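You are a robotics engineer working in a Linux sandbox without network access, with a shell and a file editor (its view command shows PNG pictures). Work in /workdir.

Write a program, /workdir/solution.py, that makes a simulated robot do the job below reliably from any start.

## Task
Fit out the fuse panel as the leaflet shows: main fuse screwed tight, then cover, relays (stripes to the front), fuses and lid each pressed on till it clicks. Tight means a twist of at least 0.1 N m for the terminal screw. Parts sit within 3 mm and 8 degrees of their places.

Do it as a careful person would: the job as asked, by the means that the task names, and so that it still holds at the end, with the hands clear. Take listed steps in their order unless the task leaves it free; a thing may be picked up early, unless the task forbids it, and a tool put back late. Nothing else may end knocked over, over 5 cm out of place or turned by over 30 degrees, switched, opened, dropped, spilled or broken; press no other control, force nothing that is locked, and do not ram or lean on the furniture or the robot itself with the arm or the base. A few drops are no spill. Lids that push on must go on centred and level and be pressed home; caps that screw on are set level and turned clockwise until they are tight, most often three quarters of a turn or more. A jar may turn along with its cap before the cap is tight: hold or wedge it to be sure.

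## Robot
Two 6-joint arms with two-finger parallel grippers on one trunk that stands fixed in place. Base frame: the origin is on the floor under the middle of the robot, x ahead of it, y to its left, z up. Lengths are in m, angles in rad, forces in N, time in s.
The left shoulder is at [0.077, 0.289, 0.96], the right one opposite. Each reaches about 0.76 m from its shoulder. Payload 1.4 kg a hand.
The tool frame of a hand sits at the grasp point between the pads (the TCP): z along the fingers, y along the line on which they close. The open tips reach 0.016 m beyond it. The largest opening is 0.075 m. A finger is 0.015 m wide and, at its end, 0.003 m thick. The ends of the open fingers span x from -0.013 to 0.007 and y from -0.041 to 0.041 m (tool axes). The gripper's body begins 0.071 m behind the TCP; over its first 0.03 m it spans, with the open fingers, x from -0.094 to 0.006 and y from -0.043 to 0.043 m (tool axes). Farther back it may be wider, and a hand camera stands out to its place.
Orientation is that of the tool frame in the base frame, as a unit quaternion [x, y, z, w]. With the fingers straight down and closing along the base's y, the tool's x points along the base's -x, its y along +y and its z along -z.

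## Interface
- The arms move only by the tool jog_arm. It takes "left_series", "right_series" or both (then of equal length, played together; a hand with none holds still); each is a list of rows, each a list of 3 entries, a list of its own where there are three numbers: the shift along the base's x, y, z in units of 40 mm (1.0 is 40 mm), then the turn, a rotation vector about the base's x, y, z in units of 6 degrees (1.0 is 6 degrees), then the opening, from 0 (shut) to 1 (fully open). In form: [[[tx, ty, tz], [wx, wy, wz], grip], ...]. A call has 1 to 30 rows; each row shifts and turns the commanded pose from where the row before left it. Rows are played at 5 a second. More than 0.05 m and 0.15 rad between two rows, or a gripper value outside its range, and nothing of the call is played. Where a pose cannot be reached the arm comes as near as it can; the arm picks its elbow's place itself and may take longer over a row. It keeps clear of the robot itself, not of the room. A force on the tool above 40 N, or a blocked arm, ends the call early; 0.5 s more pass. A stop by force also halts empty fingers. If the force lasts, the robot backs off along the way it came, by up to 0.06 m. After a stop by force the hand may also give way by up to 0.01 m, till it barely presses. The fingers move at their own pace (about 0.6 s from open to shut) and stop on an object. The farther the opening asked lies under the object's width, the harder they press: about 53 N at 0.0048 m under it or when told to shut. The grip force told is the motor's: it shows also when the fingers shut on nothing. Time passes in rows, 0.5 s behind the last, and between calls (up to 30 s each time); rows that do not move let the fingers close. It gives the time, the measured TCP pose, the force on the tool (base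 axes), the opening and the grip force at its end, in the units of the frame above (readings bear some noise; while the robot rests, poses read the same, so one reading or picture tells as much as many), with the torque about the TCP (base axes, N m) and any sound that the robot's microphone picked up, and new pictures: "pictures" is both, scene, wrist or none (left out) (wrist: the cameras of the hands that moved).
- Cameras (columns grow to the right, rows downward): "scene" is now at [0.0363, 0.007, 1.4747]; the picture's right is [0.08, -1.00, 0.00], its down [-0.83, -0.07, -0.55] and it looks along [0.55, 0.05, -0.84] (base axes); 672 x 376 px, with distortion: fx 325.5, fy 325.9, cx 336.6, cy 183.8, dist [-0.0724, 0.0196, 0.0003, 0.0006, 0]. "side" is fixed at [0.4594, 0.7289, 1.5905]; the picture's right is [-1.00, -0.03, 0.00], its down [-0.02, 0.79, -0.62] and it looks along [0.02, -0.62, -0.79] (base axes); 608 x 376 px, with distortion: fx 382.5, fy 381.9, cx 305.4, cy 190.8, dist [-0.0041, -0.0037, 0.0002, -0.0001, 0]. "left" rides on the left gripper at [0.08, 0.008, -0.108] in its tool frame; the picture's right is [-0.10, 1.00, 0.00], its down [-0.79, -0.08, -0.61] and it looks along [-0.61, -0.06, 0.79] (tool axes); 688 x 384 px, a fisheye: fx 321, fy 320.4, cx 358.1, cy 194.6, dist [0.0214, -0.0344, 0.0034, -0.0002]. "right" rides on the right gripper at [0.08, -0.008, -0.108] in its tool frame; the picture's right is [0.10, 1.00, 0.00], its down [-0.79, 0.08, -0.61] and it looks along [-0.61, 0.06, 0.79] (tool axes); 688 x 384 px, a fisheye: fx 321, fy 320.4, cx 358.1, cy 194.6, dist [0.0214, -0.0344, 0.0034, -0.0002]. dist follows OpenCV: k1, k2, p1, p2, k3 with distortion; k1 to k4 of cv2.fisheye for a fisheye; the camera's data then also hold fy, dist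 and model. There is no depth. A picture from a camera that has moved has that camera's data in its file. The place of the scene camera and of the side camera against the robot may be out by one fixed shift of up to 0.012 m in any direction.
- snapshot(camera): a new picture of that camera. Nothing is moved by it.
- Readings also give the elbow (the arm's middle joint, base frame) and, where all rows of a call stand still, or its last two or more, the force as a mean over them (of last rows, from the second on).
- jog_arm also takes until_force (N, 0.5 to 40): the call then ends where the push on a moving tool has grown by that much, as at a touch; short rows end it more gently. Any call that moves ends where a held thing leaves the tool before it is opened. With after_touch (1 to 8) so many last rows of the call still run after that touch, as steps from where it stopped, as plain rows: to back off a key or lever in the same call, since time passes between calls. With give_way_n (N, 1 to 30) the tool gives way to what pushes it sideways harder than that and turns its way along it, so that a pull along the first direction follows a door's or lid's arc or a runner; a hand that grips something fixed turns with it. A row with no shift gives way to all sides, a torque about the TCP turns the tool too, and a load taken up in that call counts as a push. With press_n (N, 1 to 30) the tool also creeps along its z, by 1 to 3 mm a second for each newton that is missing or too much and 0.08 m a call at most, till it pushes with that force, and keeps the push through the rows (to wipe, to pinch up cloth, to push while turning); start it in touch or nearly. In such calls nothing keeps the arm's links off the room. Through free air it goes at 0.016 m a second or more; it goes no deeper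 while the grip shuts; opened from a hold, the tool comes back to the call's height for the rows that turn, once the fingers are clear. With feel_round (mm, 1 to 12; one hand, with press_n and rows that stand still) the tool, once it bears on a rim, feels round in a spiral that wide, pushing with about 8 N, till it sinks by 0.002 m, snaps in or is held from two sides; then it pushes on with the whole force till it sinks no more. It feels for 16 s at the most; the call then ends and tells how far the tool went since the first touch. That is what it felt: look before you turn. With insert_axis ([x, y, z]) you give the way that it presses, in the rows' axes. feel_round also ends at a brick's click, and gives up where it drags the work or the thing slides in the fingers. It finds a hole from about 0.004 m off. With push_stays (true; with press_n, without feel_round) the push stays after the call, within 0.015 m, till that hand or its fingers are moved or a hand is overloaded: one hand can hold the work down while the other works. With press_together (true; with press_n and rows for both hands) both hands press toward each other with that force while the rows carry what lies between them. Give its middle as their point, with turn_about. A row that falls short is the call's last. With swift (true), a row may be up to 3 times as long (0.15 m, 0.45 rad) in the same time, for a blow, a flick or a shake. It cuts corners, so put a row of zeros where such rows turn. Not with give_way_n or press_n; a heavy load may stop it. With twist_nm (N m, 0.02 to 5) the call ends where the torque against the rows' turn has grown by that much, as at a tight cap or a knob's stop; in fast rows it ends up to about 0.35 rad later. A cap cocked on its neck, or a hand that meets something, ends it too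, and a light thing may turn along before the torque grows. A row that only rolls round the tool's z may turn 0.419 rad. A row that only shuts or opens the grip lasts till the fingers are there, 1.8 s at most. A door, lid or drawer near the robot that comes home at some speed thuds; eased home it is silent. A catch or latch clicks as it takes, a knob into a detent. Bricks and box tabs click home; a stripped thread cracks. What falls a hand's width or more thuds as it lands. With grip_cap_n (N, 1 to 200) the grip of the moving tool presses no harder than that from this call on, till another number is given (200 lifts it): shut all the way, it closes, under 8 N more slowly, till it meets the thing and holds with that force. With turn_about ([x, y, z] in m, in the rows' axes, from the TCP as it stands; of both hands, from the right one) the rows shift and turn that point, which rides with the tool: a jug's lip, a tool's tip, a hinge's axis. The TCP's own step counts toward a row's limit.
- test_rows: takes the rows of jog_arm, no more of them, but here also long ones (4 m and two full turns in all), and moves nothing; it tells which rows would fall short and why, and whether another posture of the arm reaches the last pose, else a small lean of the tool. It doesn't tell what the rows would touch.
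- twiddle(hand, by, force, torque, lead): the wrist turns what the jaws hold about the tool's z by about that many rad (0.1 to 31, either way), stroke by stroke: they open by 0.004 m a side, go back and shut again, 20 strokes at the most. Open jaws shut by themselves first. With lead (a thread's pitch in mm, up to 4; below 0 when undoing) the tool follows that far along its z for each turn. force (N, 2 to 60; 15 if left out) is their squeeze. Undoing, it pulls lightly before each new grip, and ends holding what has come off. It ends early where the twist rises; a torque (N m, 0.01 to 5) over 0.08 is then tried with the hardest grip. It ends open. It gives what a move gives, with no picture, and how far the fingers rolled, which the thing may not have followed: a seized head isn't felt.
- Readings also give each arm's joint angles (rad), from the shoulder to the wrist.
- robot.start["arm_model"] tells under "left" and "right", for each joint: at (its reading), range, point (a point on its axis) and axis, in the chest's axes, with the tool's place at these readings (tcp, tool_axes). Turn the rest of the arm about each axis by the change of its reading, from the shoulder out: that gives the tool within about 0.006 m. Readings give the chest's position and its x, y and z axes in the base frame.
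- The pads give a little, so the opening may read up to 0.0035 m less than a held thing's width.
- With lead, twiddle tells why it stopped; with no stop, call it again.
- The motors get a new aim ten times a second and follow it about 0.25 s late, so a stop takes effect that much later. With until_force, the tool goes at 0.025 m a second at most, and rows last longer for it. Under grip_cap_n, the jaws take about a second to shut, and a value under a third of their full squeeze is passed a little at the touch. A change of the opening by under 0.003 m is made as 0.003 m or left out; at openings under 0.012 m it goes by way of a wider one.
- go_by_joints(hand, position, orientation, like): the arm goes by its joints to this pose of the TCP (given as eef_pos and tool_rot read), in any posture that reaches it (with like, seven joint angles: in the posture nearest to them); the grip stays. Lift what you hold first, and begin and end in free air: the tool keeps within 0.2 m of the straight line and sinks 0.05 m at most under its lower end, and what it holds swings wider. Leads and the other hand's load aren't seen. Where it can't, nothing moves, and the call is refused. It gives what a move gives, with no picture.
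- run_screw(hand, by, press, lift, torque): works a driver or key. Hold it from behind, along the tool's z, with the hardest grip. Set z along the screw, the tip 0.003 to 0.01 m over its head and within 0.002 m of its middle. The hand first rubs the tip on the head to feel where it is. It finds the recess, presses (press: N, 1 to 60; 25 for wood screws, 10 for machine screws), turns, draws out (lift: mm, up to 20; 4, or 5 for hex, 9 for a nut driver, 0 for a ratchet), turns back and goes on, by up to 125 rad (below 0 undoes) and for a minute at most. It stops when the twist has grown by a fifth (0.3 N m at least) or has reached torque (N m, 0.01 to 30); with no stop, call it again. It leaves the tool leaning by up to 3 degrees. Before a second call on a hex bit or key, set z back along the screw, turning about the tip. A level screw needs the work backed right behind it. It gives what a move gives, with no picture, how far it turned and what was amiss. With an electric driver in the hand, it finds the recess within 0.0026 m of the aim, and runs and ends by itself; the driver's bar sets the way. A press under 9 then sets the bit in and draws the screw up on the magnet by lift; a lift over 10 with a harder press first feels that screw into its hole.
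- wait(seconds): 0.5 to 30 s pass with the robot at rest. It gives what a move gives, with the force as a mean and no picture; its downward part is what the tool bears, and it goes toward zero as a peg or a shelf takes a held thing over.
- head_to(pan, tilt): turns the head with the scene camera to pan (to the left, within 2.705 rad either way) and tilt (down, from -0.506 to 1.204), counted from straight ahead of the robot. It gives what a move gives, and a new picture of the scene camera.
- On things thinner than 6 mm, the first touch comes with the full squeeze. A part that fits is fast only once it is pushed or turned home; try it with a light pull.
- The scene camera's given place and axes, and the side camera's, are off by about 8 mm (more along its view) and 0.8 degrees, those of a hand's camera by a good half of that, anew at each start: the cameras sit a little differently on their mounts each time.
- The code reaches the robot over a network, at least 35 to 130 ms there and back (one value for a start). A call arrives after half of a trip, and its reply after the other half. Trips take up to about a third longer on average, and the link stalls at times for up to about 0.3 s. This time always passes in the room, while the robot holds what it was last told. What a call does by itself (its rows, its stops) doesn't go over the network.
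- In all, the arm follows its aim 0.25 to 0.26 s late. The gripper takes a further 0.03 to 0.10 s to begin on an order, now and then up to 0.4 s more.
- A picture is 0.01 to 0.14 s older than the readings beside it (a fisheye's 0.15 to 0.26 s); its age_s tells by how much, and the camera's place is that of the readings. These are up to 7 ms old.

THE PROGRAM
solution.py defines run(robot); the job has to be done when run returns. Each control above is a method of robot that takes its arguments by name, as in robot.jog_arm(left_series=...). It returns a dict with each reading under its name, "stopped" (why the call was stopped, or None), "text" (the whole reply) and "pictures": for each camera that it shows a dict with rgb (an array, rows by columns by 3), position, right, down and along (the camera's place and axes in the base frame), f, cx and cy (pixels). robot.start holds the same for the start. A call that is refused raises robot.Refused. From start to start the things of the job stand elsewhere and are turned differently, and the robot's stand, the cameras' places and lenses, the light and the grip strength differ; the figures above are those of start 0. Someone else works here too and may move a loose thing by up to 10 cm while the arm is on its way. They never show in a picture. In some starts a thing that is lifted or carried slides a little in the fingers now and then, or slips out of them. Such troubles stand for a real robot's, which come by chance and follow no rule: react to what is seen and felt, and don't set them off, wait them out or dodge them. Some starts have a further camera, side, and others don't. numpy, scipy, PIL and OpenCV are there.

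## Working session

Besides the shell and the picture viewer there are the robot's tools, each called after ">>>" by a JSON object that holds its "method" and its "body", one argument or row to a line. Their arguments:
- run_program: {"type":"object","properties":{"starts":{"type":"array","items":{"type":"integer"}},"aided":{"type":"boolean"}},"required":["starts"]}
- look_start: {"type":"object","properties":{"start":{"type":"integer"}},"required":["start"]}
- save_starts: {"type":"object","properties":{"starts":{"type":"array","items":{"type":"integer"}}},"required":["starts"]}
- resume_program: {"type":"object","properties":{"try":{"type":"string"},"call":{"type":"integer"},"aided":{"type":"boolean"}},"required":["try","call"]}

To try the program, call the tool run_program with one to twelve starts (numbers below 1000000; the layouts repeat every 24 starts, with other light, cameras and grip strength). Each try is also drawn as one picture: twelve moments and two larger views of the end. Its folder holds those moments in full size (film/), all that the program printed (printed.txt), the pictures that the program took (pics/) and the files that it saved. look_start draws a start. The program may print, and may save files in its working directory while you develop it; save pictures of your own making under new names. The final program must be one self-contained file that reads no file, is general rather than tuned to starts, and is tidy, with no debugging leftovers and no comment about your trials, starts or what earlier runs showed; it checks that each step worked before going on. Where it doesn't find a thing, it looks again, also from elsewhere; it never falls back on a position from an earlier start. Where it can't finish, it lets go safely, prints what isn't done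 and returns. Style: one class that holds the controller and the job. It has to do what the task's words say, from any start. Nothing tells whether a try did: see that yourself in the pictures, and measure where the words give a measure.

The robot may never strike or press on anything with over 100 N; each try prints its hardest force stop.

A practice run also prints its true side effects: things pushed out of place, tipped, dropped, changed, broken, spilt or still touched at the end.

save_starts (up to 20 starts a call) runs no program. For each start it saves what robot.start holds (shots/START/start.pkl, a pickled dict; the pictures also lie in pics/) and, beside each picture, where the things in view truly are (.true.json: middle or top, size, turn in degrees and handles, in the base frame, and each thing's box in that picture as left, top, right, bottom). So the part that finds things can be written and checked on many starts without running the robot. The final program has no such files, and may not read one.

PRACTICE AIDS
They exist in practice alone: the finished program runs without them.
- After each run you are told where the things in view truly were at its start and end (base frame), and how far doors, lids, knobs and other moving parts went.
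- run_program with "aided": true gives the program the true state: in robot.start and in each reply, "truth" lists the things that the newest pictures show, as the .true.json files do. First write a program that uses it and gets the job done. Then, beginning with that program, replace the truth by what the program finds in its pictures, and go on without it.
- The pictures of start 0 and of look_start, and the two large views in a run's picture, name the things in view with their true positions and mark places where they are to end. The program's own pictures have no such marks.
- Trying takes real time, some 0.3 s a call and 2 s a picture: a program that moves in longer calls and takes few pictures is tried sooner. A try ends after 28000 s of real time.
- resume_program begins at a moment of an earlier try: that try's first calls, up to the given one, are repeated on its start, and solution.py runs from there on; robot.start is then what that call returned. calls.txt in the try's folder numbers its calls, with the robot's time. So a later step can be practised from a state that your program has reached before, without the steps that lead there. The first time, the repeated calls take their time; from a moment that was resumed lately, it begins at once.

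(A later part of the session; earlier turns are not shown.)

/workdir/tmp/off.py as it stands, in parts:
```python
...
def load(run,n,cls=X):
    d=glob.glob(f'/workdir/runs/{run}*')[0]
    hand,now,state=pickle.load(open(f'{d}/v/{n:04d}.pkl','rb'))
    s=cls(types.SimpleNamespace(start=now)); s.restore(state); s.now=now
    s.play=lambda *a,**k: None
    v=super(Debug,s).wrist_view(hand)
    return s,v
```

```bash
cd /workdir; sed -n 360,720p dev/job.py; cat dev/main_dev.py dev/hook.py
```

```text
        name = self.held(hand).name
        size = kind(name)
        spots = np.mgrid[-3:3.1:0.25, -3:3.1:0.25].reshape(2, -1).T * MM
        odds = (1 + (spots ** 2).sum(1) / MM ** 2) ** -2
        for attempt in range(3):
            place = self.line_up(hand, root, seat, (size.hover, size.entry + 3.5 * MM)[attempt > 0:])
            self.trim(hand, 0.6)
            lead = np.zeros(2)
            for peck in range(6):
                spot = spots[odds.argmax()]
                rim = raised(place @ flat(*(spot + lead)), size.entry)
                rows = [(6, 0), (6, 0), (3.5, 0)] * (peck > 0) + [(1.5, 0), (-0.5, 0), (-2.5, 0), (-2.5, 3), (-2.5, 6)]
                self.play(hand, [self.holding(hand, raised(rim, height * MM), force) for height, force in rows], look=True)
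                off = self.seen_off(hand, root, seat)
                self.note("peck", spot / MM, lead / MM, off / MM, self.held_truth(hand))
                if off[2] < size.entry - 1.4 * MM:
                    return self.pose(root) @ seat
                odds *= 1 - 0.9 * np.exp(-(np.linalg.norm(spots - off[:2], axis=1) / (0.7 * MM)) ** 4)
                lead += np.clip(0.7 * (spot - off[:2]), -MM, MM)
            self.play(hand, [self.holding(hand, raised(rim, 8 * MM))])
        raise Trouble(f"the {name} does not go into its place")

    def release(self, hand, on, pose, look=False):
        name = self.held(hand).name
        self.attach(name, on, pose)
        self.set_opening(hand, min(self.opening(hand) + (6.5 if kind(name) is KINDS["screw"] else 10) * MM, FULL_OPENING))
        self.move(hand, raised(self.tool(hand), kind(name).depth + 8 * MM), 0.01, trim=1, look=look)

    def set_down(self, hand, on, at):
        """Puts the held thing on the table, or into a holder."""
        thing = self.held(hand)
        if on in (None, "panel"):
            self.travel(hand, raised(self.pose(on) @ at, 0.02) @ inverse(thing.at), look=True)
            if on:
                self.sight(hand, on)
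            self.check_hold(hand)
            self.move(hand, raised(self.pose(on) @ at, -5 * MM) @ inverse(thing.at), 4 * MM, until_force=7)
            self.height(hand, self.pose(on) @ at)
            self.trim(hand, 1)
            thing.found = False
        else:
            if thing.name == "driver":
                forward = at @ flat(yaw=heading_of(inverse(thing.at)))
                self.line_up(hand, on, forward @ flat(-0.05) @ inverse(forward) @ at, (0.048,))
            place = self.enter(hand, on, at)
            heights = np.linspace(kind(thing.name).entry - 5 * MM, -MM, 5)
            self.play(hand, [self.holding(hand, raised(place, height)) for height in heights], until_force=12)
            if self.height(hand, place) > kind(thing.name).entry / 2:
                raise Trouble(f"the {thing.name} sticks in the {on}")
        self.release(hand, on, self.pose(on) @ at)

    def fetch(self, name, seats):
        """Takes the thing so that it can go on one of the panel's seats, and tells with which hand and on which."""
        thing = self.things[name]
        for _ in range(8):
            if thing.on in SIDE and thing.goal.final:
                return thing.on, thing.goal.at
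            if thing.on in SIDE:
                self.set_down(thing.on, thing.goal.on, thing.goal.at)
            if thing.lost:
                raise Trouble(f"the {name} is lost")
            if not self.things[self.root(name)].found:
                self.overlook(self.root(name))
            places = [self.pose("panel") @ seat for seat in seats]
            direct = self.plan(name, self.pose(name), places)
            plan = direct or self.plan_stopover(name, places)
            if plan is None:
                break
            holder = "panel" if direct else plan.holder
            thing.goal = SimpleNamespace(final=bool(direct), on=holder, at=inverse(self.pose(holder)) @ plan.seat)
            self.pick(name, plan)
        raise Trouble(f"no grasp takes the {name} to its place")

    def press(self, hand, aim, point, limit):
        """Pushes down with a point of the tool, harder and harder, until a click is heard or the force is at its limit."""
        for force in range(14, 90, 7):
            stopped = self.clicked or self.play(hand, [pushing(hand, aim, point, (0, 0, -f)) for f in (force - 4, force)], 1)
            self.force(hand, f"press {force}")
            if stopped or self.clicked or self.now[f"{hand}_contact_force"][2] > limit:
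                break
        self.play(hand, [aim])

    def press_with_tips(self, hand, name):
        """Presses on the top of a thing with shut fingers until it clicks."""
        tool, top = self.tool(hand), self.pose(name) @ flat(z=kind(name).top)
        top = flat(*top[:3, 3]) @ pinch(0, 0, heading_of(tool), tilt_of(tool))
        self.grip[hand] = 0.0
        self.move(hand, raised(top, 0.014), trim=1, still=3, look=True)
        self.locate(self.wrist_view(hand), "panel", [name])
        self.move(hand, raised(top, 2 * MM), 4 * MM)
        self.press(hand, self.as_read(hand, top), CORNER, 35)
        self.move(hand, raised(top, 0.025), 0.01, trim=0)

    def click_in(self, name, seats):
        hand, seat = self.fetch(name, seats)
        size, self.clicked = kind(name), False
        place = self.enter(hand, "panel", seat)
        self.play(hand, [self.holding(hand, raised(place, height), 4) for height in np.linspace(size.entry - 5 * MM, 0, 4)])
        self.press(hand, self.holding(hand, place), self.things[name].at[:3, 3], 27)
        if not self.clicked and self.seen_off(hand, "panel", seat)[2] > size.entry - 1.4 * MM:
            raise Trouble(f"the {name} is not in its place")
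        self.release(hand, "panel", place)
        if not self.clicked:
            self.press_with_tips(hand, name)
        if not self.clicked:
            raise Trouble(f"the {name} did not click")
        self.things[name].fast = True

    # ------------------------------------------------------------ the main fuse and its screws
    def lay_main_fuse(self):
        hand, seat = self.fetch("main fuse", both_ways(0, -113, 14.3))
        self.release(hand, "panel", self.enter(hand, "panel", seat), look=True)
        fit = self.fit_part(self.sight(hand, "panel"), "main fuse", spread(np.array([2, 2, 1.5]), np.array([3, 3, 3])))
        off = gap(self.pose("main fuse"), fit.pose)
        self.note("LAID", off[:3] / MM, off[3:] / DEG, fit.match)
        self.things["main fuse"].found = fit.match < 0.55 or (np.abs(off[:3]).max() < 3 * MM and np.abs(off[3:]).max() < 8 * DEG)
        if not self.things["main fuse"].found:
            raise Trouble("the main fuse does not lie on its posts")

    def start_screw(self, name, post):
        hand, seat = self.fetch(name, [raised(post, THREAD) @ flat(yaw=yaw * DEG) for yaw in range(0, 360, 15)])
        place = self.enter(hand, "panel", seat)
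        self.play(hand, [self.holding(hand, raised(place, height * MM)) for height in (1, -1)])
        boxes, at = self.obstacles(), self.things[name].at
        turned = list(itertools.takewhile(
            lambda pose: self.reachable(hand, pose @ inverse(at)) > 0.05 and self.clearance(hand, [pose @ inverse(at)], 0.016, boxes) > 0,
            (place @ flat(yaw=-yaw * DEG) for yaw in range(8, 57, 8))))
        self.note("start turn", len(turned) * 8)
        self.play(hand, [self.holding(hand, raised(pose, -1.5 * MM)) for pose in turned], 1)
        self.height(hand, place)
        self.release(hand, "panel", place, look=True)
        self.sight(hand, "panel")
        rise = self.seen_rise(hand, post)
        if rise is not None and rise < 2 * MM:
            raise Trouble(f"the {name} does not stand in its post")

    def stroke_room(self, hand, at, post):
        """The lowest and highest yaw of the driver, held as at says, that the arm reaches over a post."""
        axis, boxes = self.pose("panel") @ raised(post, HEAD), self.obstacles(["driver"])
        away = axis[:3, 3] - arm_base(hand)
        middle = np.arctan2(away[1], away[0]) - heading_of(axis @ inverse(at))

        def free(yaw):
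            tool = axis @ flat(yaw=yaw) @ inverse(at)
            return self.reachable(hand, raised(tool, 0.005)) > 0.07 and self.clearance(hand, [tool], 0.034, boxes) > 0

        return [middle + sign * 4 * DEG * len(list(itertools.takewhile(free, middle + sign * np.arange(4, 65, 4) * DEG))) for sign in (-1, 1)]

    def fetch_driver(self):
        driver = self.things["driver"]
        for _ in range(4):
            if driver.on in SIDE:
                return driver.on
            if driver.lost:
                break
            if not self.things["stand"].found:
                self.overlook("stand")
            pose, options = self.pose("driver"), []
            for option in self.grasps("driver", pose, range(30, 71, 5)):
                if self.clearance(option.hand, [pose @ option.grasp], option.opening, self.obstacles(["driver"])) > 0:
                    sweep = min(np.ptp(self.stroke_room(option.hand, inverse(option.grasp), post)) for post in POSTS)
                    options.append((4 * min(sweep, 104 * DEG) + min(sweep, 120 * DEG) / 2 + min(option.margin, 0.4) / 2 - option.tilt, option))
            if options:
                self.pick("driver", max(options, key=lambda option: option[0])[1])
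        raise Trouble("no grasp takes the screwdriver")

    def twist(self, hand):
        """The torque with which the screw resists the driver."""
        force = self.now.get(f"{hand}_mean force", self.now[f"{hand}_contact_force"])
        return self.now[f"{hand}_ft_torque"][2] + np.cross(self.tool(hand)[:3, 3] - self.pose("driver")[:3, 3], force)[2]

    def seen_rise(self, hand, post):
        """How far a screw stands up from the copper tab on its post, by how much of the tab it hides; None if none shows."""
        view, tab = self.wrist_view(hand), self.pose("panel") @ post
        spots = np.mgrid[-7:7.1:0.5, -7.5:7.6:0.5, :1].reshape(3, -1).T * MM
        pixels = project(view, carry(tab, spots))
        solids = solids_of(self.assembly("panel", ["screw 0", "screw 1"]), self.pose("panel"), 0.1 * MM)
        shown = in_picture(view, pixels) & ~hidden(view.pose[:3, 3], carry(tab, spots), solids)
        if shown.sum() < 300:
            return None
        red, _, blue = ((sample(view.rgb, pixels[None, shown])[0] + 4) / table_colour(view)).T
        copper = np.clip((red - blue) / (red + blue), -0.1, 0.25)
        slope = carry(inverse(tab), view.pose[:3, 3]) - spots[shown]
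        slope, spots = slope[:, :2] / slope[:, 2:], spots[shown, :2] / MM

        def covers(low, high, radius):
            height = np.clip(-(spots * slope).sum(1) / (slope ** 2).sum(1), low, high)
            return np.clip(radius - np.linalg.norm(spots + height[:, None] * slope, axis=1) + 0.5, 0, 1)

        # Blur and shade make the screw look somewhat taller and its travel shorter than they are.
        rises = np.arange(-1, 10, 0.2)
        fits = [np.corrcoef(-copper, np.max([covers(rise + 2, rise + 4, 5.2), covers(rise, rise + 2, 4), covers(0, rise, 2.7)], 0))[0, 1]
                for rise in rises]
        self.note("rise", rises[np.argmax(fits)], max(fits), self.screw_truth())
        return (rises[np.argmax(fits)] - 1.1) / 0.78 * MM if max(fits) > 0.75 else None

    def stray(self, hand):
        """By how much the held thing truly lies off the place where the hand's aim should have put it."""
        thing = self.held(hand)
        self.sight(hand, "panel", learn=False)
        self.check_hold(hand)
        return gap(true_tool(hand, self.aim[hand], self.errors[hand]) @ thing.at, self.pose(thing.name))

    def tighten(self, name, post):
        """Runs a screw down in quarter turns: the leaning hand swings round it, lifts the tip and swings back."""
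        hand, driver = self.fetch_driver(), self.things["driver"]
        low, high = self.stroke_room(hand, driver.at, post)
        last, middle, first = yaws = (low + high) / 2 + np.array([-0.5, 0, 0.5]) * STROKE
        rise = (inverse(post) @ self.things[name].at)[2, 3]
        self.note("strokes", (high - low) / DEG, "from", heading_of(flat(yaw=first) @ inverse(self.things["driver"].at)) / DEG)

        def tip(yaw, height, force=0.0):
            """Under load the hand also draws back or pushes on, to undo what the driver has pivoted in the fingers."""
            stray = np.array([np.interp(yaw, yaws, column) for column in strays.T])
            draw = np.clip(0.7 * (tilt_of(driver.at) - driver.tilt) / DEG, -3, 3) * min((first - yaw) / (30 * DEG), 1) * (force > 5) * MM
            ahead = turn((0, 0, heading_of(inverse(driver.at))))[:, 0]
            spot = self.pose("panel") @ raised(post, rise + HEAD + height * MM) @ flat(yaw=yaw) @ frame(-draw * ahead)
            return self.holding(hand, self.local[hand] @ nudged(spot, -stray), force)

        def back(yaw, height=4.5):
            return [tip(y, height) for y in (yaw, *eased(yaw, first, 7))] + [tip(first, 3), tip(first, 1.5)]

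        self.line_up(hand, "panel", raised(post, rise + HEAD) @ flat(yaw=first), (0.02, 0.011))
        self.trim(hand, 0.5)
        strays = np.tile(self.stray(hand), (3, 1))
        rises = []
        for k in (1, 0):
            self.play(hand, [tip(yaw, 10) for yaw in eased(yaws[k + 1], yaws[k], 6)], look=True)
            with contextlib.suppress(Trouble):
                strays[:k + 1] = self.stray(hand)
        idle = [self.twist(hand)]
        self.play(hand, back(last, 8), look=True, swift=True)
        while len(rises) < 12 or rises[-12] - rise > 0.8 * MM:
            rises.append(rise)
            for attempt in range(3):
                error = self.stray(hand) - strays[2]
                self.note("hover", len(rises) - 1, error[:3] / MM, "tilt", np.arccos(-self.things["driver"].at[2, 2]) / DEG, self.screw_truth())
                strays[2] += 0.6 * error
                if np.linalg.norm(error[:2]) < 2 * MM and abs(error[2]) < 2.5 * MM:
                    break
                self.play(hand, back(first - 15 * DEG)[::3], look=True, swift=True)
            seen = self.seen_rise(hand, post)
            rise = rise if seen is None else np.clip(0.7 * rise + 0.3 * seen, 0, THREAD + MM)
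            path = np.linspace(first - 2 * DEG, last, 17)[1:] if rise < 1.1 * MM else eased(first - 2 * DEG, last, 9)
            turning = [tip(first - 1 * DEG, -1), tip(first - 2 * DEG, -2.5, 3)] + [tip(yaw, -2.5, 7.5) for yaw in path]
            stopped = self.play(hand, turning, swift=True, twist_nm=0.15)
            self.check_grip(hand)
            yaw = middle + wrap(yaw_of(inverse(self.pose("panel")) @ self.pose("driver")) - middle) if stopped else last
            height = self.height(hand, self.pose("panel") @ raised(post, HEAD + rise))
            self.note("turned", (first - yaw) / DEG, "twist", self.twist(hand), height / MM)
            for nudge in range(14 if stopped else 0):
                twist = self.twist(hand) - np.median(idle)
                if twist >= TIGHT or yaw < last - 4 * DEG or (nudge > 3 and twist < 0.08):
                    break
                yaw -= 2.5 * DEG
                self.play(hand, [tip(yaw, -2.5, 8)], 2)
                self.note("twist", self.twist(hand), self.height(hand, self.pose("panel") @ raised(post, HEAD)), self.screw_truth())
            twist, rise = self.twist(hand) - np.median(idle), max(rise - 0.23 * MM * (height < 0), 0)
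            idle.append(self.twist(hand))
            yaw += (2.5 + 4 * max(twist, 0)) * DEG
            if twist >= TIGHT and rise < 1.5 * MM:
                self.play(hand, [tip(yaw, height) for height in (-2.5, -2.5, 1, 6, 12, 18)])
                self.note("lifted", self.screw_truth())
                self.things[name].at = post
                return
            self.things[name].at = raised(post, rise)
            self.play(hand, [tip(yaw, -1)] * (2 if twist > 0.1 else 0) + back(yaw), look=True, swift=True)
        raise Trouble(f"the {name} does not get tight")

    # ------------------------------------------------------------ the job
    def get_ready(self):
        self.survey()
        for hand in SIDE:
            self.find_mount(hand)

    def put_driver_back(self):
        driver = self.things["driver"]
        if driver.on != "stand":
            hand = self.fetch_driver()
            self.set_down(hand, "stand", flat(0, 0, 6 * MM, yaw_of(driver.home[1])))

    def next_of(self, word, colour):
        parts = [thing for name, thing in self.things.items()
                 if name.startswith(word + " ") and name[-1].isdigit() and colour_of(thing.model) == colour and not thing.fast]
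        return min(parts, key=lambda thing: thing.on == word + " rack").name

    def click_next(self, word, colour, seats):
        self.click_in(self.next_of(word, colour), seats)

    def steps(self):
        yield "finding the parts", self.get_ready
        yield "laying the main fuse", self.lay_main_fuse
        for k in (0, 1):
            yield f"starting screw {k}", partial(self.start_screw, f"screw {k}", POSTS[k])
        for k in (0, 1):
            yield f"tightening screw {k}", partial(self.tighten, f"screw {k}", POSTS[k])
        yield "putting the screwdriver back", self.put_driver_back
        yield "the cover", partial(self.click_in, "cover", both_ways(0, -113, 0))
        for colour, x, y in RELAY_PLACES:
            yield f"a {colour} relay", partial(self.click_next, "relay", colour, both_ways(x, y, 0)[:1])
        for colour, x, y in FUSE_PLACES:
            yield f"a {colour} fuse", partial(self.click_next, "fuse", colour, both_ways(x, y, 0))
        yield "the lid", partial(self.click_in, "lid", both_ways(0, 0, -8.4))

    def recover(self, afresh):
        """Lifts the hands into free air and looks the table over again. Afresh, a held thing is put back first."""
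        for hand in SIDE:
            tool, thing = self.tool(hand), self.held(hand)
            if tool[2, 3] < TABLE + 0.12:
                self.move(hand, raised(tool, 0.035), 8 * MM, trim=1)
            if thing:
                self.check_grip(hand)
                if afresh or thing.home[0] and not self.things[thing.home[0]].found:
                    self.survey()
                if afresh:
                    self.set_down(hand, *thing.home)
        if not any(map(self.held, SIDE)):
            self.survey()

    def attempt(self, label, step):
        for count in range(5):
            try:
                if count:
                    self.recover(count == 2)
                step()
                return True
            except Exception as trouble:
                print(f"{label}: {trouble}")
                self.note("TROUBLE", label, trouble, "" if isinstance(trouble, Trouble) else __import__("traceback").format_exc())
        return False

    def let_go(self, hand):
        """Puts what the hand holds back where it came from, or else on a free spot of the table."""
        thing = self.held(hand)
        spots = (pose for poses in self.free_spots(thing.name) for pose in poses if self.reachable(hand, pose @ inverse(thing.at)) > 0.05)
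        for place in [thing.home] + [(None, pose) for pose in itertools.islice(spots, 2)]:
                if self.held(hand):
                    self.move(hand, raised(self.tool(hand), 0.03), 8 * MM, trim=1)
                    self.set_down(hand, *place)

    def run(self):
        steps = list(self.steps())
        while steps and self.attempt(*steps[0]):
            del steps[0]
        for hand in filter(self.held, SIDE):
            self.let_go(hand)
        for hand in SIDE:
                self.park(hand)
        print("Not done: " + ", ".join(label for label, _ in steps) if steps else "The fuse panel is fitted out.")
import sys; sys.path.insert(0,'/workdir/dev')
from job import *
from hook import *
RESUME=None; ORDER=None
MAXREC=8
class Abort(BaseException): pass
class X(Debug,Job):
    def recover(s,afresh):
        s.count=getattr(s,'count',0)+1
        if s.count>MAXREC: raise Abort('too many troubles')
        super().recover(afresh)
    def steps(s):
        all=list(enumerate(super().steps()))
        return [((k,label),f) for k,(label,f) in ([all[k] for k in ORDER] if ORDER else all[s.first:])]
    def attempt(s,label,f):
        s.step=label[0]; s.note('=====',*label,s.now['t'],'cpu',time.process_time())
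        if s.step: s.checkpoint(f's{s.step}')
        ok=super().attempt(label[1],f)
        if not ok: s.note('FAILED',label); s.tell(''); raise Abort('failed')
        return ok
def run(robot):
    s=X(robot); s.begin(robot); s.first=0
    if RESUME: s.resume(*RESUME); s.first=s.step; s.count=0
    try: s.run()
    except (Exception,Abort): s.note(traceback.format_exc())
    s.checkpoint('end')
import sys, os, pickle, time, traceback
from viz import *
from job import kind
np.set_printoptions(linewidth=220,suppress=True,precision=2,floatmode='fixed')
class Spy:
    def __init__(s,robot,owner): s._r=robot; s.start=robot.start; s.Refused=robot.Refused; s.n=0; s.owner=owner
    def __getattr__(s,k):
        f=getattr(s._r,k)
        def g(**kw):
            r=f(**kw)
            if k!='test_rows': s.n+=1
            s.owner.called(k,kw,r); return r
        return g
def fmt(w):
    if isinstance(w,(float,np.floating)): return f'{w:.2f}' if abs(w)>=0.1 or w==0 else f'{w:.4f}'
    return str(w)
class Debug:
    verbose=True
    def begin(s,robot):
        s.robot=Spy(robot,s); s.views=0; s.truth={}; s.tag=''; s.t0=time.time()
    def note(s,*w):
        with open('dbg.txt','a') as f: print(f'[{s.robot.n}]',*[fmt(x) for x in w],file=f)
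    def called(s,k,kw,r):
        extra=[l for l in r['text'].split('\n') if not l.startswith(('left_','right_','chest','head','t:','truth')) and 'joints allow' not in l and l.strip()]
        if extra or r.get('stopped'): s.note('   <<',k,r.get('t'),r.get('stopped') or '',' | '.join(extra)[:400])
        for t in r.get('truth') or []: s.truth[(t['name'],)]=t
        s.last_truth=r.get('truth') or getattr(s,'last_truth',[])
        with open('replies.pkl','ab') as f: pickle.dump((s.robot.n,k,kw,{a:b for a,b in r.items() if a!='pictures'}),f)
    def wrist_view(s,hand):
        v=super().wrist_view(hand); v.n=s.robot.n
        os.makedirs('v',exist_ok=True)
        pic=dict(s.now['pictures'][hand]); 
        pickle.dump((hand,dict(s.now,pictures={hand:pic}),s.state()),open(f'v/{v.n:04d}.pkl','wb'))
        return v
    def shown(s,view,part,pose,blockers=()):
        if not hasattr(view,'im'): view.im=up(view,2,1.15)
        if len(part.marks): draw(view.im,view,part,pose,2,blockers=blockers)
        os.makedirs('v',exist_ok=True)
        cv2.imwrite(f'v/{getattr(view,"n",s.robot.n):04d}.jpg',(view.im[::-1,::-1] if view.fisheye else view.im)[:,:,::-1],[1,88])
    def state(s):
        d={k:v for k,v in s.__dict__.items() if k not in('robot','now','things','t0')}
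        d['things']={k:{a:b for a,b in t.__dict__.items() if a!='model'} for k,t in s.things.items()}
        return d
    def restore(s,d):
        d=dict(d); T=d.pop('things'); s.__dict__.update(d)
        for k,t in T.items():
            if k=='screwdriver': k='stand'; t=dict(t,name=k)
            s.things[k].__dict__.update(t)
    def checkpoint(s,name):
        pickle.dump((s.robot.n,s.state()),open(f'ck_{name}.pkl','wb')); s.note('CHECKPOINT',name,'call',s.robot.n,'t',s.now['t'],'real',time.time()-s.t0)
    def resume(s,run,name):
        n,d=pickle.load(open(f'/workdir/runs/{run}/ck_{name}.pkl','rb')); d.pop('truth',None); s.restore(d); s.robot.n=n
    def tell(s,*names):
        for t in s.last_truth:
            if any(n in t['name'] for n in names): s.note('   truth',t['name'],t['centre'],'yaw',t['yaw'],'tilt',t['tilt'],t['foot_top_z'])
    def force(s,hand,label=''):
        r=s.now; T=inverse(s.pose('panel'))@s.tool(hand)
        s.note(label,'t',r['t'],'tip',carry(T,[0,0,0.016])*1e3,'F',np.array(r.get(hand+'_mean force',r[hand+'_contact_force'])),'M',np.array(r[hand+'_ft_torque']),'open',r[hand+'_opening']*1e3,r[hand+'_finger_force'])
    def screw_truth(s): return [(t['yaw'],t['foot_top_z'][1]) for t in s.last_truth if 'terminal screw' in t['name'] and t['centre'][2]>0.775]
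    def held_truth(s,hand):
        th=s.held(hand); P=s.pose(th.name); c=carry(P,[0,0,(kind(th.name).top+kind(th.name).foot)/2]); w=th.name.split()[0]
        T=[t for t in s.last_truth if w in t['name'] and (w!='fuse' or t['name'].endswith(' fuse'))]
        if not T: return ''
        t=min(T,key=lambda t:np.linalg.norm(t['centre']-c)); return ('truth-est',np.array(t['centre'])*1e3-c*1e3,'tilt',t['tilt'],'est',round(np.arccos(min(P[2,2],1))/DEG,1))
```

```bash
cd /workdir; ls runs/049_start25/v/ | grep jpg | tr '\n' ' '; echo; grep -n -E "^\[(32[0-9]|33[0-9]|34[0-9])\]" runs/049_start25/dbg.txt | cut -c1-220; cat tmp/crop.py; cat tmp/off.py
```

```text
0007.jpg 0008.jpg 0009.jpg 0010.jpg 0011.jpg 0012.jpg 0013.jpg 0018.jpg 0019.jpg 0020.jpg 0022.jpg 0023.jpg 0028.jpg 0029.jpg 0030.jpg 0031.jpg 0032.jpg 0034.jpg 0035.jpg 0039.jpg 0040.jpg 0041.jpg 0043.jpg 0044.jpg 0045.jpg 0049.jpg 0050.jpg 0051.jpg 0055.jpg 0056.jpg 0057.jpg 0061.jpg 0062.jpg 0063.jpg 0064.jpg 0065.jpg 0066.jpg 0067.jpg 0068.jpg 0070.jpg 0071.jpg 0072.jpg 0073.jpg 0074.jpg 0075.jpg 0076.jpg 0078.jpg 0079.jpg 0080.jpg 0081.jpg 0082.jpg 0083.jpg 0084.jpg 0087.jpg 0088.jpg 0089.jpg 0090.jpg 0091.jpg 0092.jpg 0093.jpg 0094.jpg 0096.jpg 0097.jpg 0098.jpg 0099.jpg 0100.jpg 0101.jpg 0102.jpg 0104.jpg 0105.jpg 0106.jpg 0107.jpg 0108.jpg 0109.jpg 0110.jpg 0115.jpg 0116.jpg 0117.jpg 0118.jpg 0119.jpg 0120.jpg 0121.jpg 0122.jpg 0125.jpg 0126.jpg 0127.jpg 0131.jpg 0132.jpg 0133.jpg 0134.jpg 0138.jpg 0139.jpg 0140.jpg 0141.jpg 0142.jpg 0144.jpg 0146.jpg 0148.jpg 0150.jpg 0152.jpg 0154.jpg 0156.jpg 0158.jpg 0160.jpg 0162.jpg 0164.jpg 0166.jpg 0168.jpg 0170.jpg 0172.jpg 0174.jpg 0176.jpg 0178.jpg 0180.jpg 0182.jpg 0184.jpg 0186.jpg 0188.jpg 0190.jpg 0198.jpg 0199.jpg 0200.jpg 0201.jpg 0202.jpg 0204.jpg 0206.jpg 0208.jpg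 0210.jpg 0212.jpg 0214.jpg 0216.jpg 0218.jpg 0220.jpg 0222.jpg 0224.jpg 0226.jpg 0228.jpg 0230.jpg 0232.jpg 0234.jpg 0236.jpg 0238.jpg 0240.jpg 0242.jpg 0244.jpg 0246.jpg 0248.jpg 0250.jpg 0252.jpg 0254.jpg 0258.jpg 0259.jpg 0260.jpg 0261.jpg 0265.jpg 0266.jpg 0267.jpg 0271.jpg 0272.jpg 0273.jpg 0280.jpg 0281.jpg 0282.jpg 0286.jpg 0287.jpg 0288.jpg 0295.jpg 0296.jpg 0300.jpg 0301.jpg 0302.jpg 0309.jpg 0310.jpg 0314.jpg 0315.jpg 0316.jpg 0323.jpg 0324.jpg 0328.jpg 0332.jpg 0333.jpg 0334.jpg 0335.jpg 0339.jpg 0340.jpg 0341.jpg 0342.jpg 0346.jpg 0347.jpg 0348.jpg 0349.jpg 0353.jpg 0354.jpg 0355.jpg 0356.jpg 0360.jpg 0361.jpg 0362.jpg 0363.jpg 
1034:[322] ===== 11 a brown relay 831.70 cpu 105.44
1035:[322] CHECKPOINT s11 call 322 t 831.70 real 3647.15
1036:[322] pick relay 11 right tilt 20.00 heading 35.81 margin 0.91
1037:[322] travel room 29.64 lift 0.0300
1038:[323] locate relay rack 0.86 268 [-1.38 -0.23 -0.67] [-0.02 -0.02  0.68]
1039:[323]    shift 1.16
1040:[324] locate relay rack 0.80 240 [ 0.60 -1.78 -0.81] [-0.04 -0.07 -0.24]
1041:[324]    shift 1.90
1042:[326] shut t 846.30 tip [-119.00 -275.46   11.52] F [-0.42  0.51  0.25] M [-0.03  0.02 -0.01] open 27.10 50.10
1043:[326] hold relay 11 [ 0.17 -0.26 -0.31] [-0.11 -0.14 -0.20]
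1044:[327] travel room 23.87 lift 0.0300
1045:[328] fit relay 11 0.84 73 [-0.17 -0.11 -0.26 -0.06 -0.00 -0.00]
1046:[328] fit relay 11 0.74 63 [-0.19  1.50  0.67  3.42 -0.01 -0.01]
1047:[329]    << jog_arm 853.80 stopped in row 7 (right hand): the force on the tool changed by as much as was asked; the commanded pose now lies on the row's line, as far along as the tool got stopped in row 7 (right ha
1048:[329] off seat [ 0.56  0.04 -0.17] [0.19 0.03 0.07] F [-4.00  0.80  0.70] 853.80
1049:[331] travel room 22.43 lift 0
1050:[332] locate relay 11 0.90 116 [-0.20  0.65 -0.19] [-0.00 -0.00  0.78]
1051:[332]    shift 0.54
1052:[332] pick relay 11 right tilt 30.00 heading 65.20 margin 0.67
1053:[332] travel room 20.02 lift 0.0150
1054:[333] locate relay 11 0.41 24 [ 31.78 -23.47  -0.21] [ 0.01  0.02 62.29]
1055:[333]    shift 44.93
1056:[334] locate relay 11 0.32 19 [ 35.44 -20.00  -0.17] [ 0.01  0.01 61.77]
1057:[334]    shift 46.60
1058:[335] locate relay 11 0.34 20 [ 29.60 -25.43  -0.26] [ 0.01  0.02 61.80]
1059:[335]    shift 44.23
1060:[335] TROUBLE a brown relay the relay 11 does not show where it should 
1061:[336] travel room 21.87 lift 0.0150
1062:[338] survey stand [ 0.53 -0.38] -7.18 0.84
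1063:[338] survey fuse rack [0.50 0.33] -18.00 0.62
1064:[338] survey relay rack [ 0.49 -0.22] 36.25 0.94
1065:[338] survey tray [ 0.76 -0.16] -17.14 0.81
1066:[338] survey lid [0.70 0.31] 6.00 0.86
1067:[338] travel room 20.73 lift 0
1068:[339] locate relay 11 0.90 116 [-0.58  1.08 -0.29] [ 0.00 -0.00  0.25]
1069:[339]    shift 1.21
1070:[339] pick relay 11 right tilt 30.00 heading 65.45 margin 0.67
1071:[339] travel room 21.19 lift 0.0150
1072:[340] locate relay 11 0.45 27 [ 33.05 -26.72  -0.19] [ 0.01  0.02 61.40]
1073:[340]    shift 47.22
1074:[341] locate relay 11 0.40 24 [ 33.10 -26.59  -0.20] [ 0.01  0.02 61.32]
1075:[341]    shift 47.18
1076:[342] locate relay 11 0.65 13 [ 33.98 -20.13  -0.00] [ 0.00  0.00 35.02]
1077:[342]    shift 43.02
1078:[342] TROUBLE a brown relay the relay 11 does not show where it should 
1079:[343] travel room 21.56 lift 0.0150
1080:[345] survey stand [ 0.54 -0.37] -7.18 0.85
1081:[345] survey fuse rack [0.50 0.33] -18.00 0.62
1082:[345] survey relay rack [ 0.49 -0.22] 36.25 0.94
1083:[345] survey tray [ 0.76 -0.16] -17.14 0.80
1084:[345] survey lid [0.70 0.31] 6.00 0.85
1085:[345] travel room 21.39 lift 0
1086:[346] locate relay 11 0.84 109 [ 0.09 -0.03 -0.17] [-0.00 -0.00 -0.37]
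1087:[346]    shift 0.20
1088:[346] pick relay 11 right tilt 30.00 heading 65.08 margin 0.67
1089:[346] travel room 21.18 lift 0.0150
1090:[347] locate relay 11 0.50 10 [ 30.84 -22.31  -0.06] [ 0.00  0.00 34.85]
1091:[347]    shift 41.79
1092:[348] locate relay 11 0.60 12 [ 33.79 -19.73  -0.08] [ 0.00  0.01 34.63]
1093:[348]    shift 42.98
1094:[349] locate relay 11 0.60 12 [ 32.90 -20.41  -0.11] [ 0.01  0.01 34.69]
1095:[349]    shift 42.54
1096:[349] TROUBLE a brown relay the relay 11 does not show where it should 
import sys,cv2,numpy as np,glob
# usage: crop.py run n1 n2 ... [--box x0,y0,x1,y1] [--cols k] [--k zoom]
a=sys.argv[1:]; opt={'--box':'400,130,960,560','--cols':'2','--k':'1'}
for k in list(opt):
    if k in a: i=a.index(k); opt[k]=a[i+1]; del a[i:i+2]
run=glob.glob(f'/workdir/runs/{a[0]}*')[0]; x0,y0,x1,y1=map(int,opt['--box'].split(',')); c=int(opt['--cols']); k=float(opt['--k'])
ims=[]
for n in a[1:]:
    im=cv2.imread(f'{run}/v/{int(n):04d}.jpg')[y0:y1,x0:x1].copy(); im=cv2.resize(im,None,fx=k,fy=k,interpolation=cv2.INTER_AREA if k<1 else cv2.INTER_CUBIC); cv2.putText(im,n,(4,16),0,0.5,(0,255,255),1,cv2.LINE_AA); ims.append(im)
while len(ims)%c: ims.append(ims[0]*0)
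cv2.imwrite('/workdir/tmp/a.png',np.vstack([np.hstack(ims[i:i+c]) for i in range(0,len(ims),c)]))
import sys,glob; sys.path.insert(0,'/workdir/dev')
from job import *
from hook import *
import types
class X(Debug,Job):
    def note(s,*w):
        if s.verbose: print(*[fmt(x) for x in w])
    def shown(s,*a,**k): pass
def load(run,n,cls=X):
    d=glob.glob(f'/workdir/runs/{run}*')[0]
    hand,now,state=pickle.load(open(f'{d}/v/{n:04d}.pkl','rb'))
    s=cls(types.SimpleNamespace(start=now)); s.restore(state); s.now=now
    s.play=lambda *a,**k: None
    v=super(Debug,s).wrist_view(hand)
    return s,v
```

```bash
cd /workdir; python tmp/crop.py 049 332 333 --box 0,0,1376,768 --cols 1 --k 0.8 && echo ok
```

```text
ok
```

View /workdir/tmp/a.png

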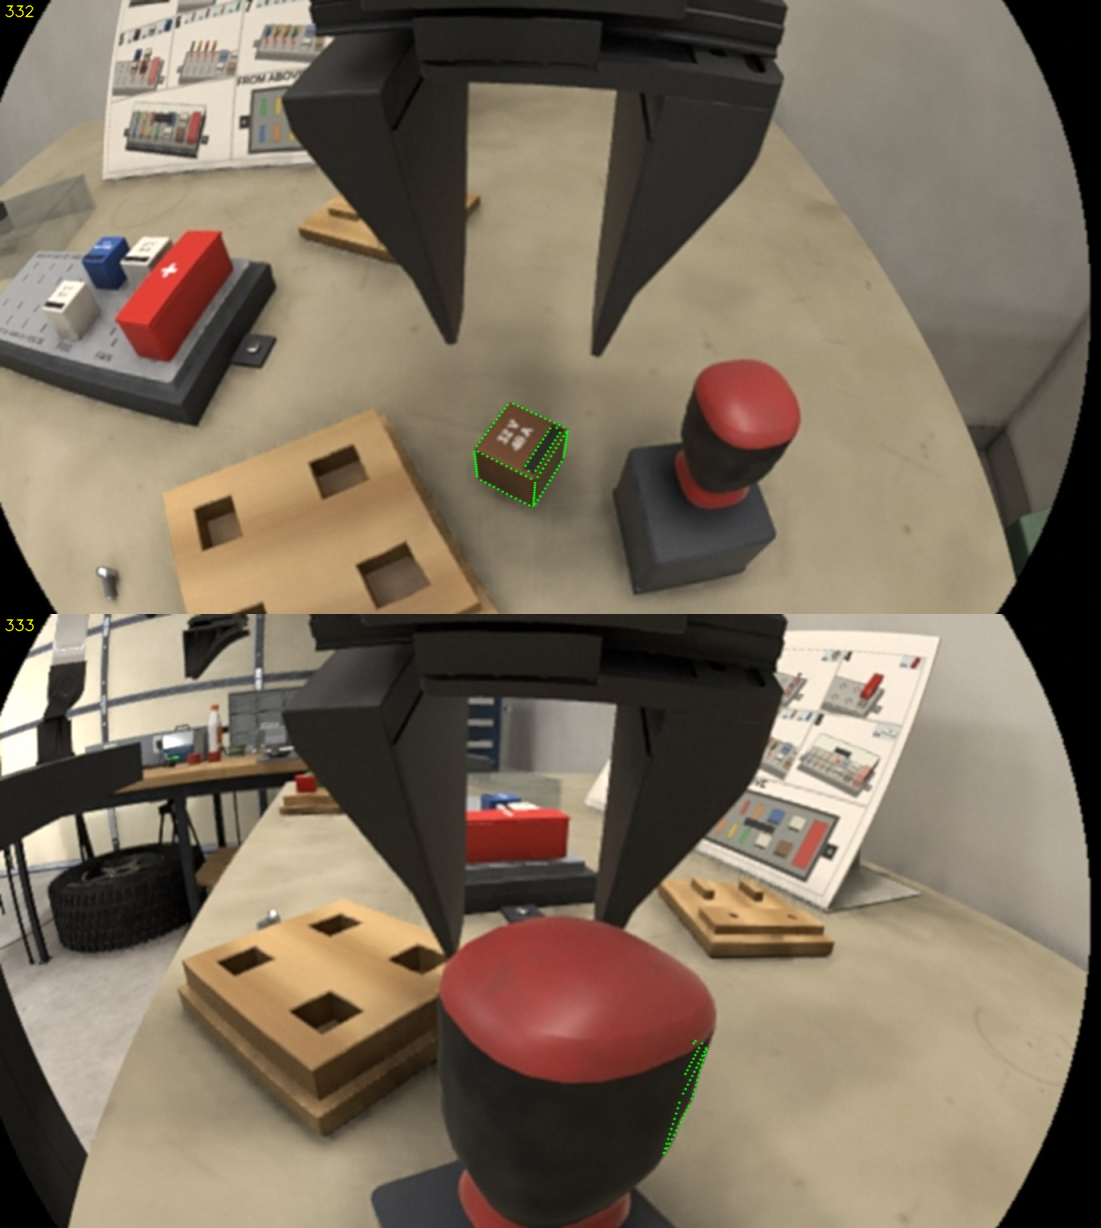

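```bash
cd /workdir; python - <<'E'
import json,glob
for s in (0,1,4):
    f=glob.glob(f'shots/{s}/**/*scene*.true.json',recursive=True)[0]
    d=json.load(open(f))
    T=d if isinstance(d,list) else d.get('things',d)
    for t in T:
        if any(w in t['name'] for w in('tray','screw','main')): print(s,t)
E
cat tmp/bun2.py; cat tmp/scr.py
```

```text
0 {'name': 'main fuse', 'centre': [0.646, -0.123, 0.763], 'size': [0.019, 0.068, 0.015], 'yaw': -85.0, 'tilt': 0, 'foot_top_z': [0.756, 0.771], 'box': [395, 131, 403, 150]}
1 {'name': 'main fuse', 'centre': [0.762, -0.164, 0.763], 'size': [0.019, 0.068, 0.015], 'yaw': -107.0, 'tilt': 0, 'foot_top_z': [0.756, 0.771], 'box': [393, 85, 404, 103]}
1 {'name': 'terminal screw', 'centre': [0.724, -0.213, 0.76], 'size': [0.011, 0.011, 0.016], 'yaw': -107.0, 'tilt': 0, 'foot_top_z': [0.752, 0.768]}
1 {'name': 'terminal screw', 'centre': [0.766, -0.226, 0.76], 'size': [0.011, 0.011, 0.016], 'yaw': -107.0, 'tilt': 0, 'foot_top_z': [0.752, 0.768]}
4 {'name': 'main fuse', 'centre': [0.676, -0.053, 0.763], 'size': [0.019, 0.068, 0.015], 'yaw': -95.0, 'tilt': 0, 'foot_top_z': [0.756, 0.771], 'box': [358, 144, 365, 161]}
4 {'name': 'stubby screwdriver', 'centre': [0.424, -0.319, 0.794], 'size': [0.095, 0.036, 0.033], 'yaw': -105.0, 'tilt': 84, 'foot_top_z': [0.745, 0.843], 'handles': [[0.424, -0.315, 0.82]]}
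from off import *
import re
def gather(root,ok=lambda s:True,runs='0[2-4]*',limit=6):
  views=[];poses=[]
  for f in sorted(glob.glob(f'../runs/{runs}/dbg.txt')):
    run=f.split('/')[2]; seen={}
    for l in open(f):
        m=re.match(r'\[(\d+)\] locate '+root+r' (\S+)',l)
        if m: seen[int(m[1])]=max(seen.get(int(m[1]),0),float(m[2]))
    for n,q in list(seen.items())[:limit]:
        if q<0.5: continue
        try: s,v=load(run,n)
        except Exception as e: continue
        if not ok(s): continue
        s.verbose=False
        if not s.locate(v,root,[],span=0.05): continue
        v.others=s.blockers([root]); v.s=s; v.tag=(run,n)
        views.append(v); poses.append(s.pose(root))
  return views,poses
def allmarks(part): return np.vstack([part.marks,part.contour*np.repeat([1,1,0],3)])
def vis(view,part,pose):
    rings=part.contour.reshape(-1,ROUND,9)
    facing=((rings[...,:3]-carry(inverse(pose),view.pose[:3,3]))*rings[...,6:]).sum(2)>0
    sh=np.r_[np.ones(len(part.marks),bool),(facing!=np.roll(facing,1,1)).ravel()]
    pts=carry(pose,allmarks(part)[:,:3]); sh&=in_picture(view,project(view,pts))
    sh[sh]=~hidden(view.pose[:3,3],pts[sh],solids_of(part,pose,0.1*MM)+list(view.blockers)+view.others)
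    return sh
def bundle(views,poses,f,p,free,reaches=(4,3,2,2,1.5,1.5,1.5),doubt=(5e-3,0.01),boost=1):
    p=dict(p); P0=[x.copy() for x in poses]; poses=[x.copy() for x in poses]; n=len(free)
    for reach in reaches:
        rows=[]
        for i,(v,P) in enumerate(zip(views,poses)):
            M=f(p,v); A=allmarks(M); sh=vis(v,M,P); marks=A[sh]; D=[]
            for k in free:
                m2=allmarks(f({**p,k:p[k]+1e-4},v)); D.append((m2[sh,:3]-marks[:,:3])/1e-4 if len(m2)==len(A) else marks[:,:3]*0)
            D=np.array(D).reshape(n,len(marks),3)
            _,normals,offsets,strength=edge_profiles(v,marks,P,int(np.ceil(reach)))
            peaks=(strength[:,1:-1]>=strength[:,:-2])&(strength[:,1:-1]>strength[:,2:])
            liking=peaks*np.sqrt(strength[:,1:-1])*np.exp(-0.5*(offsets[1:-1]/(0.8*reach))**2)
            best,r=liking.argmax(1)+1,np.arange(len(marks))
            b,t,a=(strength[r,best+k] for k in(-1,0,1))
            found=offsets[best]+0.25*(b-a)/np.minimum(b-2*t+a,-1e-9)
            trust=peaks.any(1)*np.clip((t-0.03)/0.12,0,1)*np.where(np.nonzero(sh)[0]>=len(M.marks),boost,1)
            sl=pixel_slopes(v,marks,P,normals)
            J=np.zeros((len(marks),n+6*len(views))); J[:,n+6*i:n+6*i+6]=sl
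            J[:,:n]=np.einsum('kmj,mj->mk',D@P[:3,:3].T,sl[:,:3])
            rows.append((J,found,trust))
        J=np.vstack([r[0] for r in rows]); found=np.concatenate([r[1] for r in rows]); trust=np.concatenate([r[2] for r in rows])
        reg=np.r_[[1/2.0**2]*n,np.tile(np.r_[[1/doubt[0]**2]*3,[1/doubt[1]**2]*3],len(views))]
        step=np.zeros(J.shape[1])
        for w in(reach,reach/2,reach/3,reach/3):
            W=trust/(1+((found-J@step)/w)**2)**2
            H=J.T@(J*W[:,None])+np.diag(reg); step=np.linalg.solve(H,J.T@(W*found))
        for k,d in zip(free,step): p[k]+=d
        poses=[nudged(P,step[n+6*i:n+6*i+6]) for i,P in enumerate(poses)]
    e=found-J@step; good=(trust>0.15)&(np.abs(e)<0.8)
    sd=np.sqrt(np.diag(np.linalg.inv(H)))[:n]*0.4
    print('match',round(good.mean(),2),'rms',round(np.sqrt((e[good]**2).mean()),2))
    print(', '.join(f'{k}={p[k]:.2f}({s:.2f})' for k,s in zip(free,sd)))
    return p,poses
if __name__=='__main__':
  views,poses=gather('tray',lambda s:not any(s.held(h) for h in SIDE) and s.things['screw 1'].on=='tray',runs='0[34]*',limit=7)
  views,poses=zip(*[(v,P) for v,P in zip(views,poses) if v.tag[0][:3] not in ('045','046','047','043','042')])
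  print([v.tag for v in views])
  def screw(p):
      head=round_marks(((0.3,p['hd']),(3.4,p['hd'])),2); shank=round_marks(((-5,p['sd']),(-0.4,p['sd'])),2)
      return model(plain=[box(7,7,(0,4)),box(3,3,(-11,0))],contour=np.vstack([*head,*shank])[:,:9])
  def f(p,v):
    g=lambda *k: tuple(p[x] for x in k)
    board=box(g('x0','x1'),g('y0','y1'),g('z0','z1'))
    rests=[box(x,p['rw'],(p['z1'],p['z3'])) for x in (g('r0','r1'),(-p['r1'],-p['r0']))]
    T=v.s.things
    return joined((np.eye(4),model([board,box(g('b0','b1'),g('s0','s1'),g('z1','z2')),*rests])),*[(flat(0,0,20*MM),main_fuse_model())]*(T['main fuse'].on=='tray'),
       *[(flat(x*MM,-58*MM,23.5*MM),screw(p)) for k,x in enumerate((22,-22)) if T[f'screw {k}'].on=='tray'])
  p=dict(x0=-45.5,x1=45.5,y0=-82,y1=29,z0=2.3,z1=12,z2=18,z3=20,b0=-40,b1=40,s0=-72,s1=-44,rw=28,r0=16,r1=24,hd=11,sd=5.2)
  p,P2=bundle(views,poses,f,p,list(p),boost=6,reaches=(5,4,3,3,2,2,2,1.5,1.5))
  for v,a,b in zip(views,poses,P2):
      A=turn((0,0,heading_of(v.s.tool(v.hand)))); print(v.tag,f'{tilt_of(v.s.tool(v.hand))/DEG:.0f}',A.T@(carry(b,(0,-0.058,0.02))-carry(a,(0,-0.058,0.02)))*1e3,gap(a,b)[3:]/DEG)
  sheet([zoom(v,carry(P,(0,-0.035,0.015)),160,4,[(f(p,v),P)],halfy=80) for v,P in list(zip(views,P2))[-3:] ],1,'a.png')
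from off import *
import sys
def tile(run,n,name=None,k=7,w=22,h=30):
    s,v=load(run,n); hand=v.hand; th=s.held(hand) if name is None else s.things[name]; P=s.pose(th.name)
    # rectified virtual camera looking at the screw, its axis up
    eye=v.pose[:3,3]; c=carry(P,(0,0,-0.003)); z=(c-eye)/np.linalg.norm(c-eye); x=np.cross(z,P[:3,2]); x/=np.linalg.norm(x); y=np.cross(z,x)
    g=np.mgrid[-h/2:h/2:1/(2*k),-w/2:w/2:1/(2*k)].transpose(1,2,0)*MM
    pts=c+g[...,:1]*y+g[...,1:]*x
    px=project(v,pts).astype(np.float32); im=cv2.remap(v.rgb,px[...,0],px[...,1],cv2.INTER_CUBIC); im=np.clip((np.clip(im,0,255)/255)**0.65*255,0,255).astype(np.uint8)
    for zz,r in ((4.5,5.2),(0.5,5.2),(-11.5,3)):
        a=np.arange(24)*2*np.pi/24; Q=carry(P,np.c_[r*np.cos(a),r*np.sin(a),np.full(24,zz)]*MM)-eye; Q=Q/(Q@z)[:,None]*np.linalg.norm(c-eye)
        for q in Q: cv2.circle(im,(int((q@x/MM+w/2)*2*k),int((q@y/MM+h/2)*2*k)),1,(0,255,0),-1)
    cv2.putText(im,f'{run}/{n} {tilt_of(s.tool(hand))/DEG:.0f}',(4,16),0,0.5,(255,255,0),1,cv2.LINE_AA)
    return im[:,:,::-1]
if __name__=='__main__':
    ims=[tile(*(lambda a:(a[0],int(a[1])))(x.split('/'))) for x in sys.argv[1:]]
    while len(ims)%4: ims.append(ims[0]*0)
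    cv2.imwrite('a.png',np.vstack([np.hstack(ims[i:i+4]) for i in range(0,len(ims),4)]))
```

```bash
cd /workdir/tmp; grep -n -E "^\[(4[4-9]|5[0-9]|6[0-4])\]" ../runs/049_start25/dbg.txt | cut -c1-200; python scr.py 049/49 049/50 049/51 049/61 049/62 049/63 049/70 049/78 && echo ok
```

```text
140:[44] locate tray 0.55 185 [ 2.75  3.68 -0.39] [ 0.06  0.12 -0.27]
141:[44]    shift 4.50
142:[45] locate tray 0.63 210 [-1.61 -1.56  0.28] [-0.21 -0.01 -0.32]
143:[45]    shift 2.46
144:[47] shut t 125.70 tip [ 156.06 -235.73   -2.93] F [-0.05 -0.21  0.18] M [-0.02  0.02 -0.01] open 9.50 50.40
145:[47] hold screw 0 [ 0.77 -0.17 -0.46] [-0.10  0.18 -0.06]
146:[48] travel room 20.48 lift 0.0500
147:[49] locate panel 0.63 210 [ 0.69 -0.16  0.99] [ 0.13 -0.01 -0.07]
148:[49]    shift 0.98
149:[49] off seat [-1.40 -0.03 26.77] [-0.34 -0.25  0.08] F [-0.90  0.10  0.30] 130.00
150:[50] locate panel 0.48 172 [ 0.39 -0.75  0.30] [ 0.06  0.02 -0.08]
151:[50]    shift 0.88
152:[50] off seat [-0.46  0.97 10.48] [-0.36 -0.24 -0.06] F [-1.90 -0.10  0.20] 131.60
153:[51] locate panel 0.48 150 [ 0.16  0.26 -0.90] [ 0.19 -0.03  0.02]
154:[51]    shift 1.28
155:[51] off seat [-0.43  0.01  0.41] [ 0.38  0.30 -0.12] F [ 1.00 -0.60  2.90] 134.80
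156:[51] peck [0.00 0.00] [0.00 0.00] [-0.43  0.01  0.41] 
157:[52] start turn 0
158:[53] off seat [0.44 1.09 0.14] [ 0.53 -0.11  0.03] F [-1.60 -0.90  1.40] 137.60
159:[55] locate panel 0.52 178 [0.59 0.36 0.83] [ 0.09  0.11 -0.04]
160:[55]    shift 0.89
161:[55] ===== 3 starting screw 1 140.30 cpu 34.60
162:[55] CHECKPOINT s3 call 55 t 140.30 real 344.98
163:[55] pick screw 1 right tilt 50.00 heading -2.36 margin 0.54
164:[55] travel room 23.31 lift 0.0150
165:[56] locate tray 0.61 223 [ 0.54 -0.63 -1.31] [-0.01  0.02  0.26]
166:[56]    shift 1.72
167:[57] locate tray 0.65 223 [ 1.34 -0.14 -0.28] [0.05 0.07 0.14]
168:[57]    shift 1.57
169:[59] shut t 149.00 tip [ 116.39 -223.26   -3.22] F [-0.93  0.04  0.87] M [-0.04  0.02  0.00] open 9.50 50.40
170:[59] hold screw 1 [ 0.51  0.29 -0.02] [ 0.10 -0.13 -0.03]
171:[60] travel room 43.84 lift 0.0750
172:[61] locate panel 0.73 425 [ 0.38 -0.95  0.21] [0.03 0.04 0.00]
173:[61]    shift 1.08
174:[61] off seat [-1.31  0.52 27.32] [-0.00  0.18  0.04] F [-0.10  0.70 -0.10] 153.70
175:[62] locate panel 0.69 370 [-0.21 -0.51 -0.14] [-0.02  0.03  0.11]
176:[62]    shift 0.57
177:[62] off seat [ 0.26 -0.19 10.97] [-0.01  0.20  0.03] F [0.10 0.60 0.20] 155.20
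178:[63] locate panel 0.69 345 [-1.26 -0.48 -2.72] [-0.07  0.26  0.02]
179:[63]    shift 2.68
180:[63] off seat [2.15 0.57 5.37] [ 0.47 -1.01  0.02] F [-1.60 -0.30  8.30] 157.60
181:[63] peck [0.00 0.00] [0.00 0.00] [2.15 0.57 5.37] 
182:[64] locate panel 0.73 361 [-1.07 -0.80 -2.71] [-0.06  0.20  0.10]
183:[64]    shift 2.71
184:[64] off seat [ 1.22 -0.22  5.74] [ 0.09 -0.74  0.15] F [-1.50 -1.50  8.40] 160.40
185:[64] peck [0.00 0.00] [-1.00 -0.40] [ 1.22 -0.22  5.74] 
ok
```

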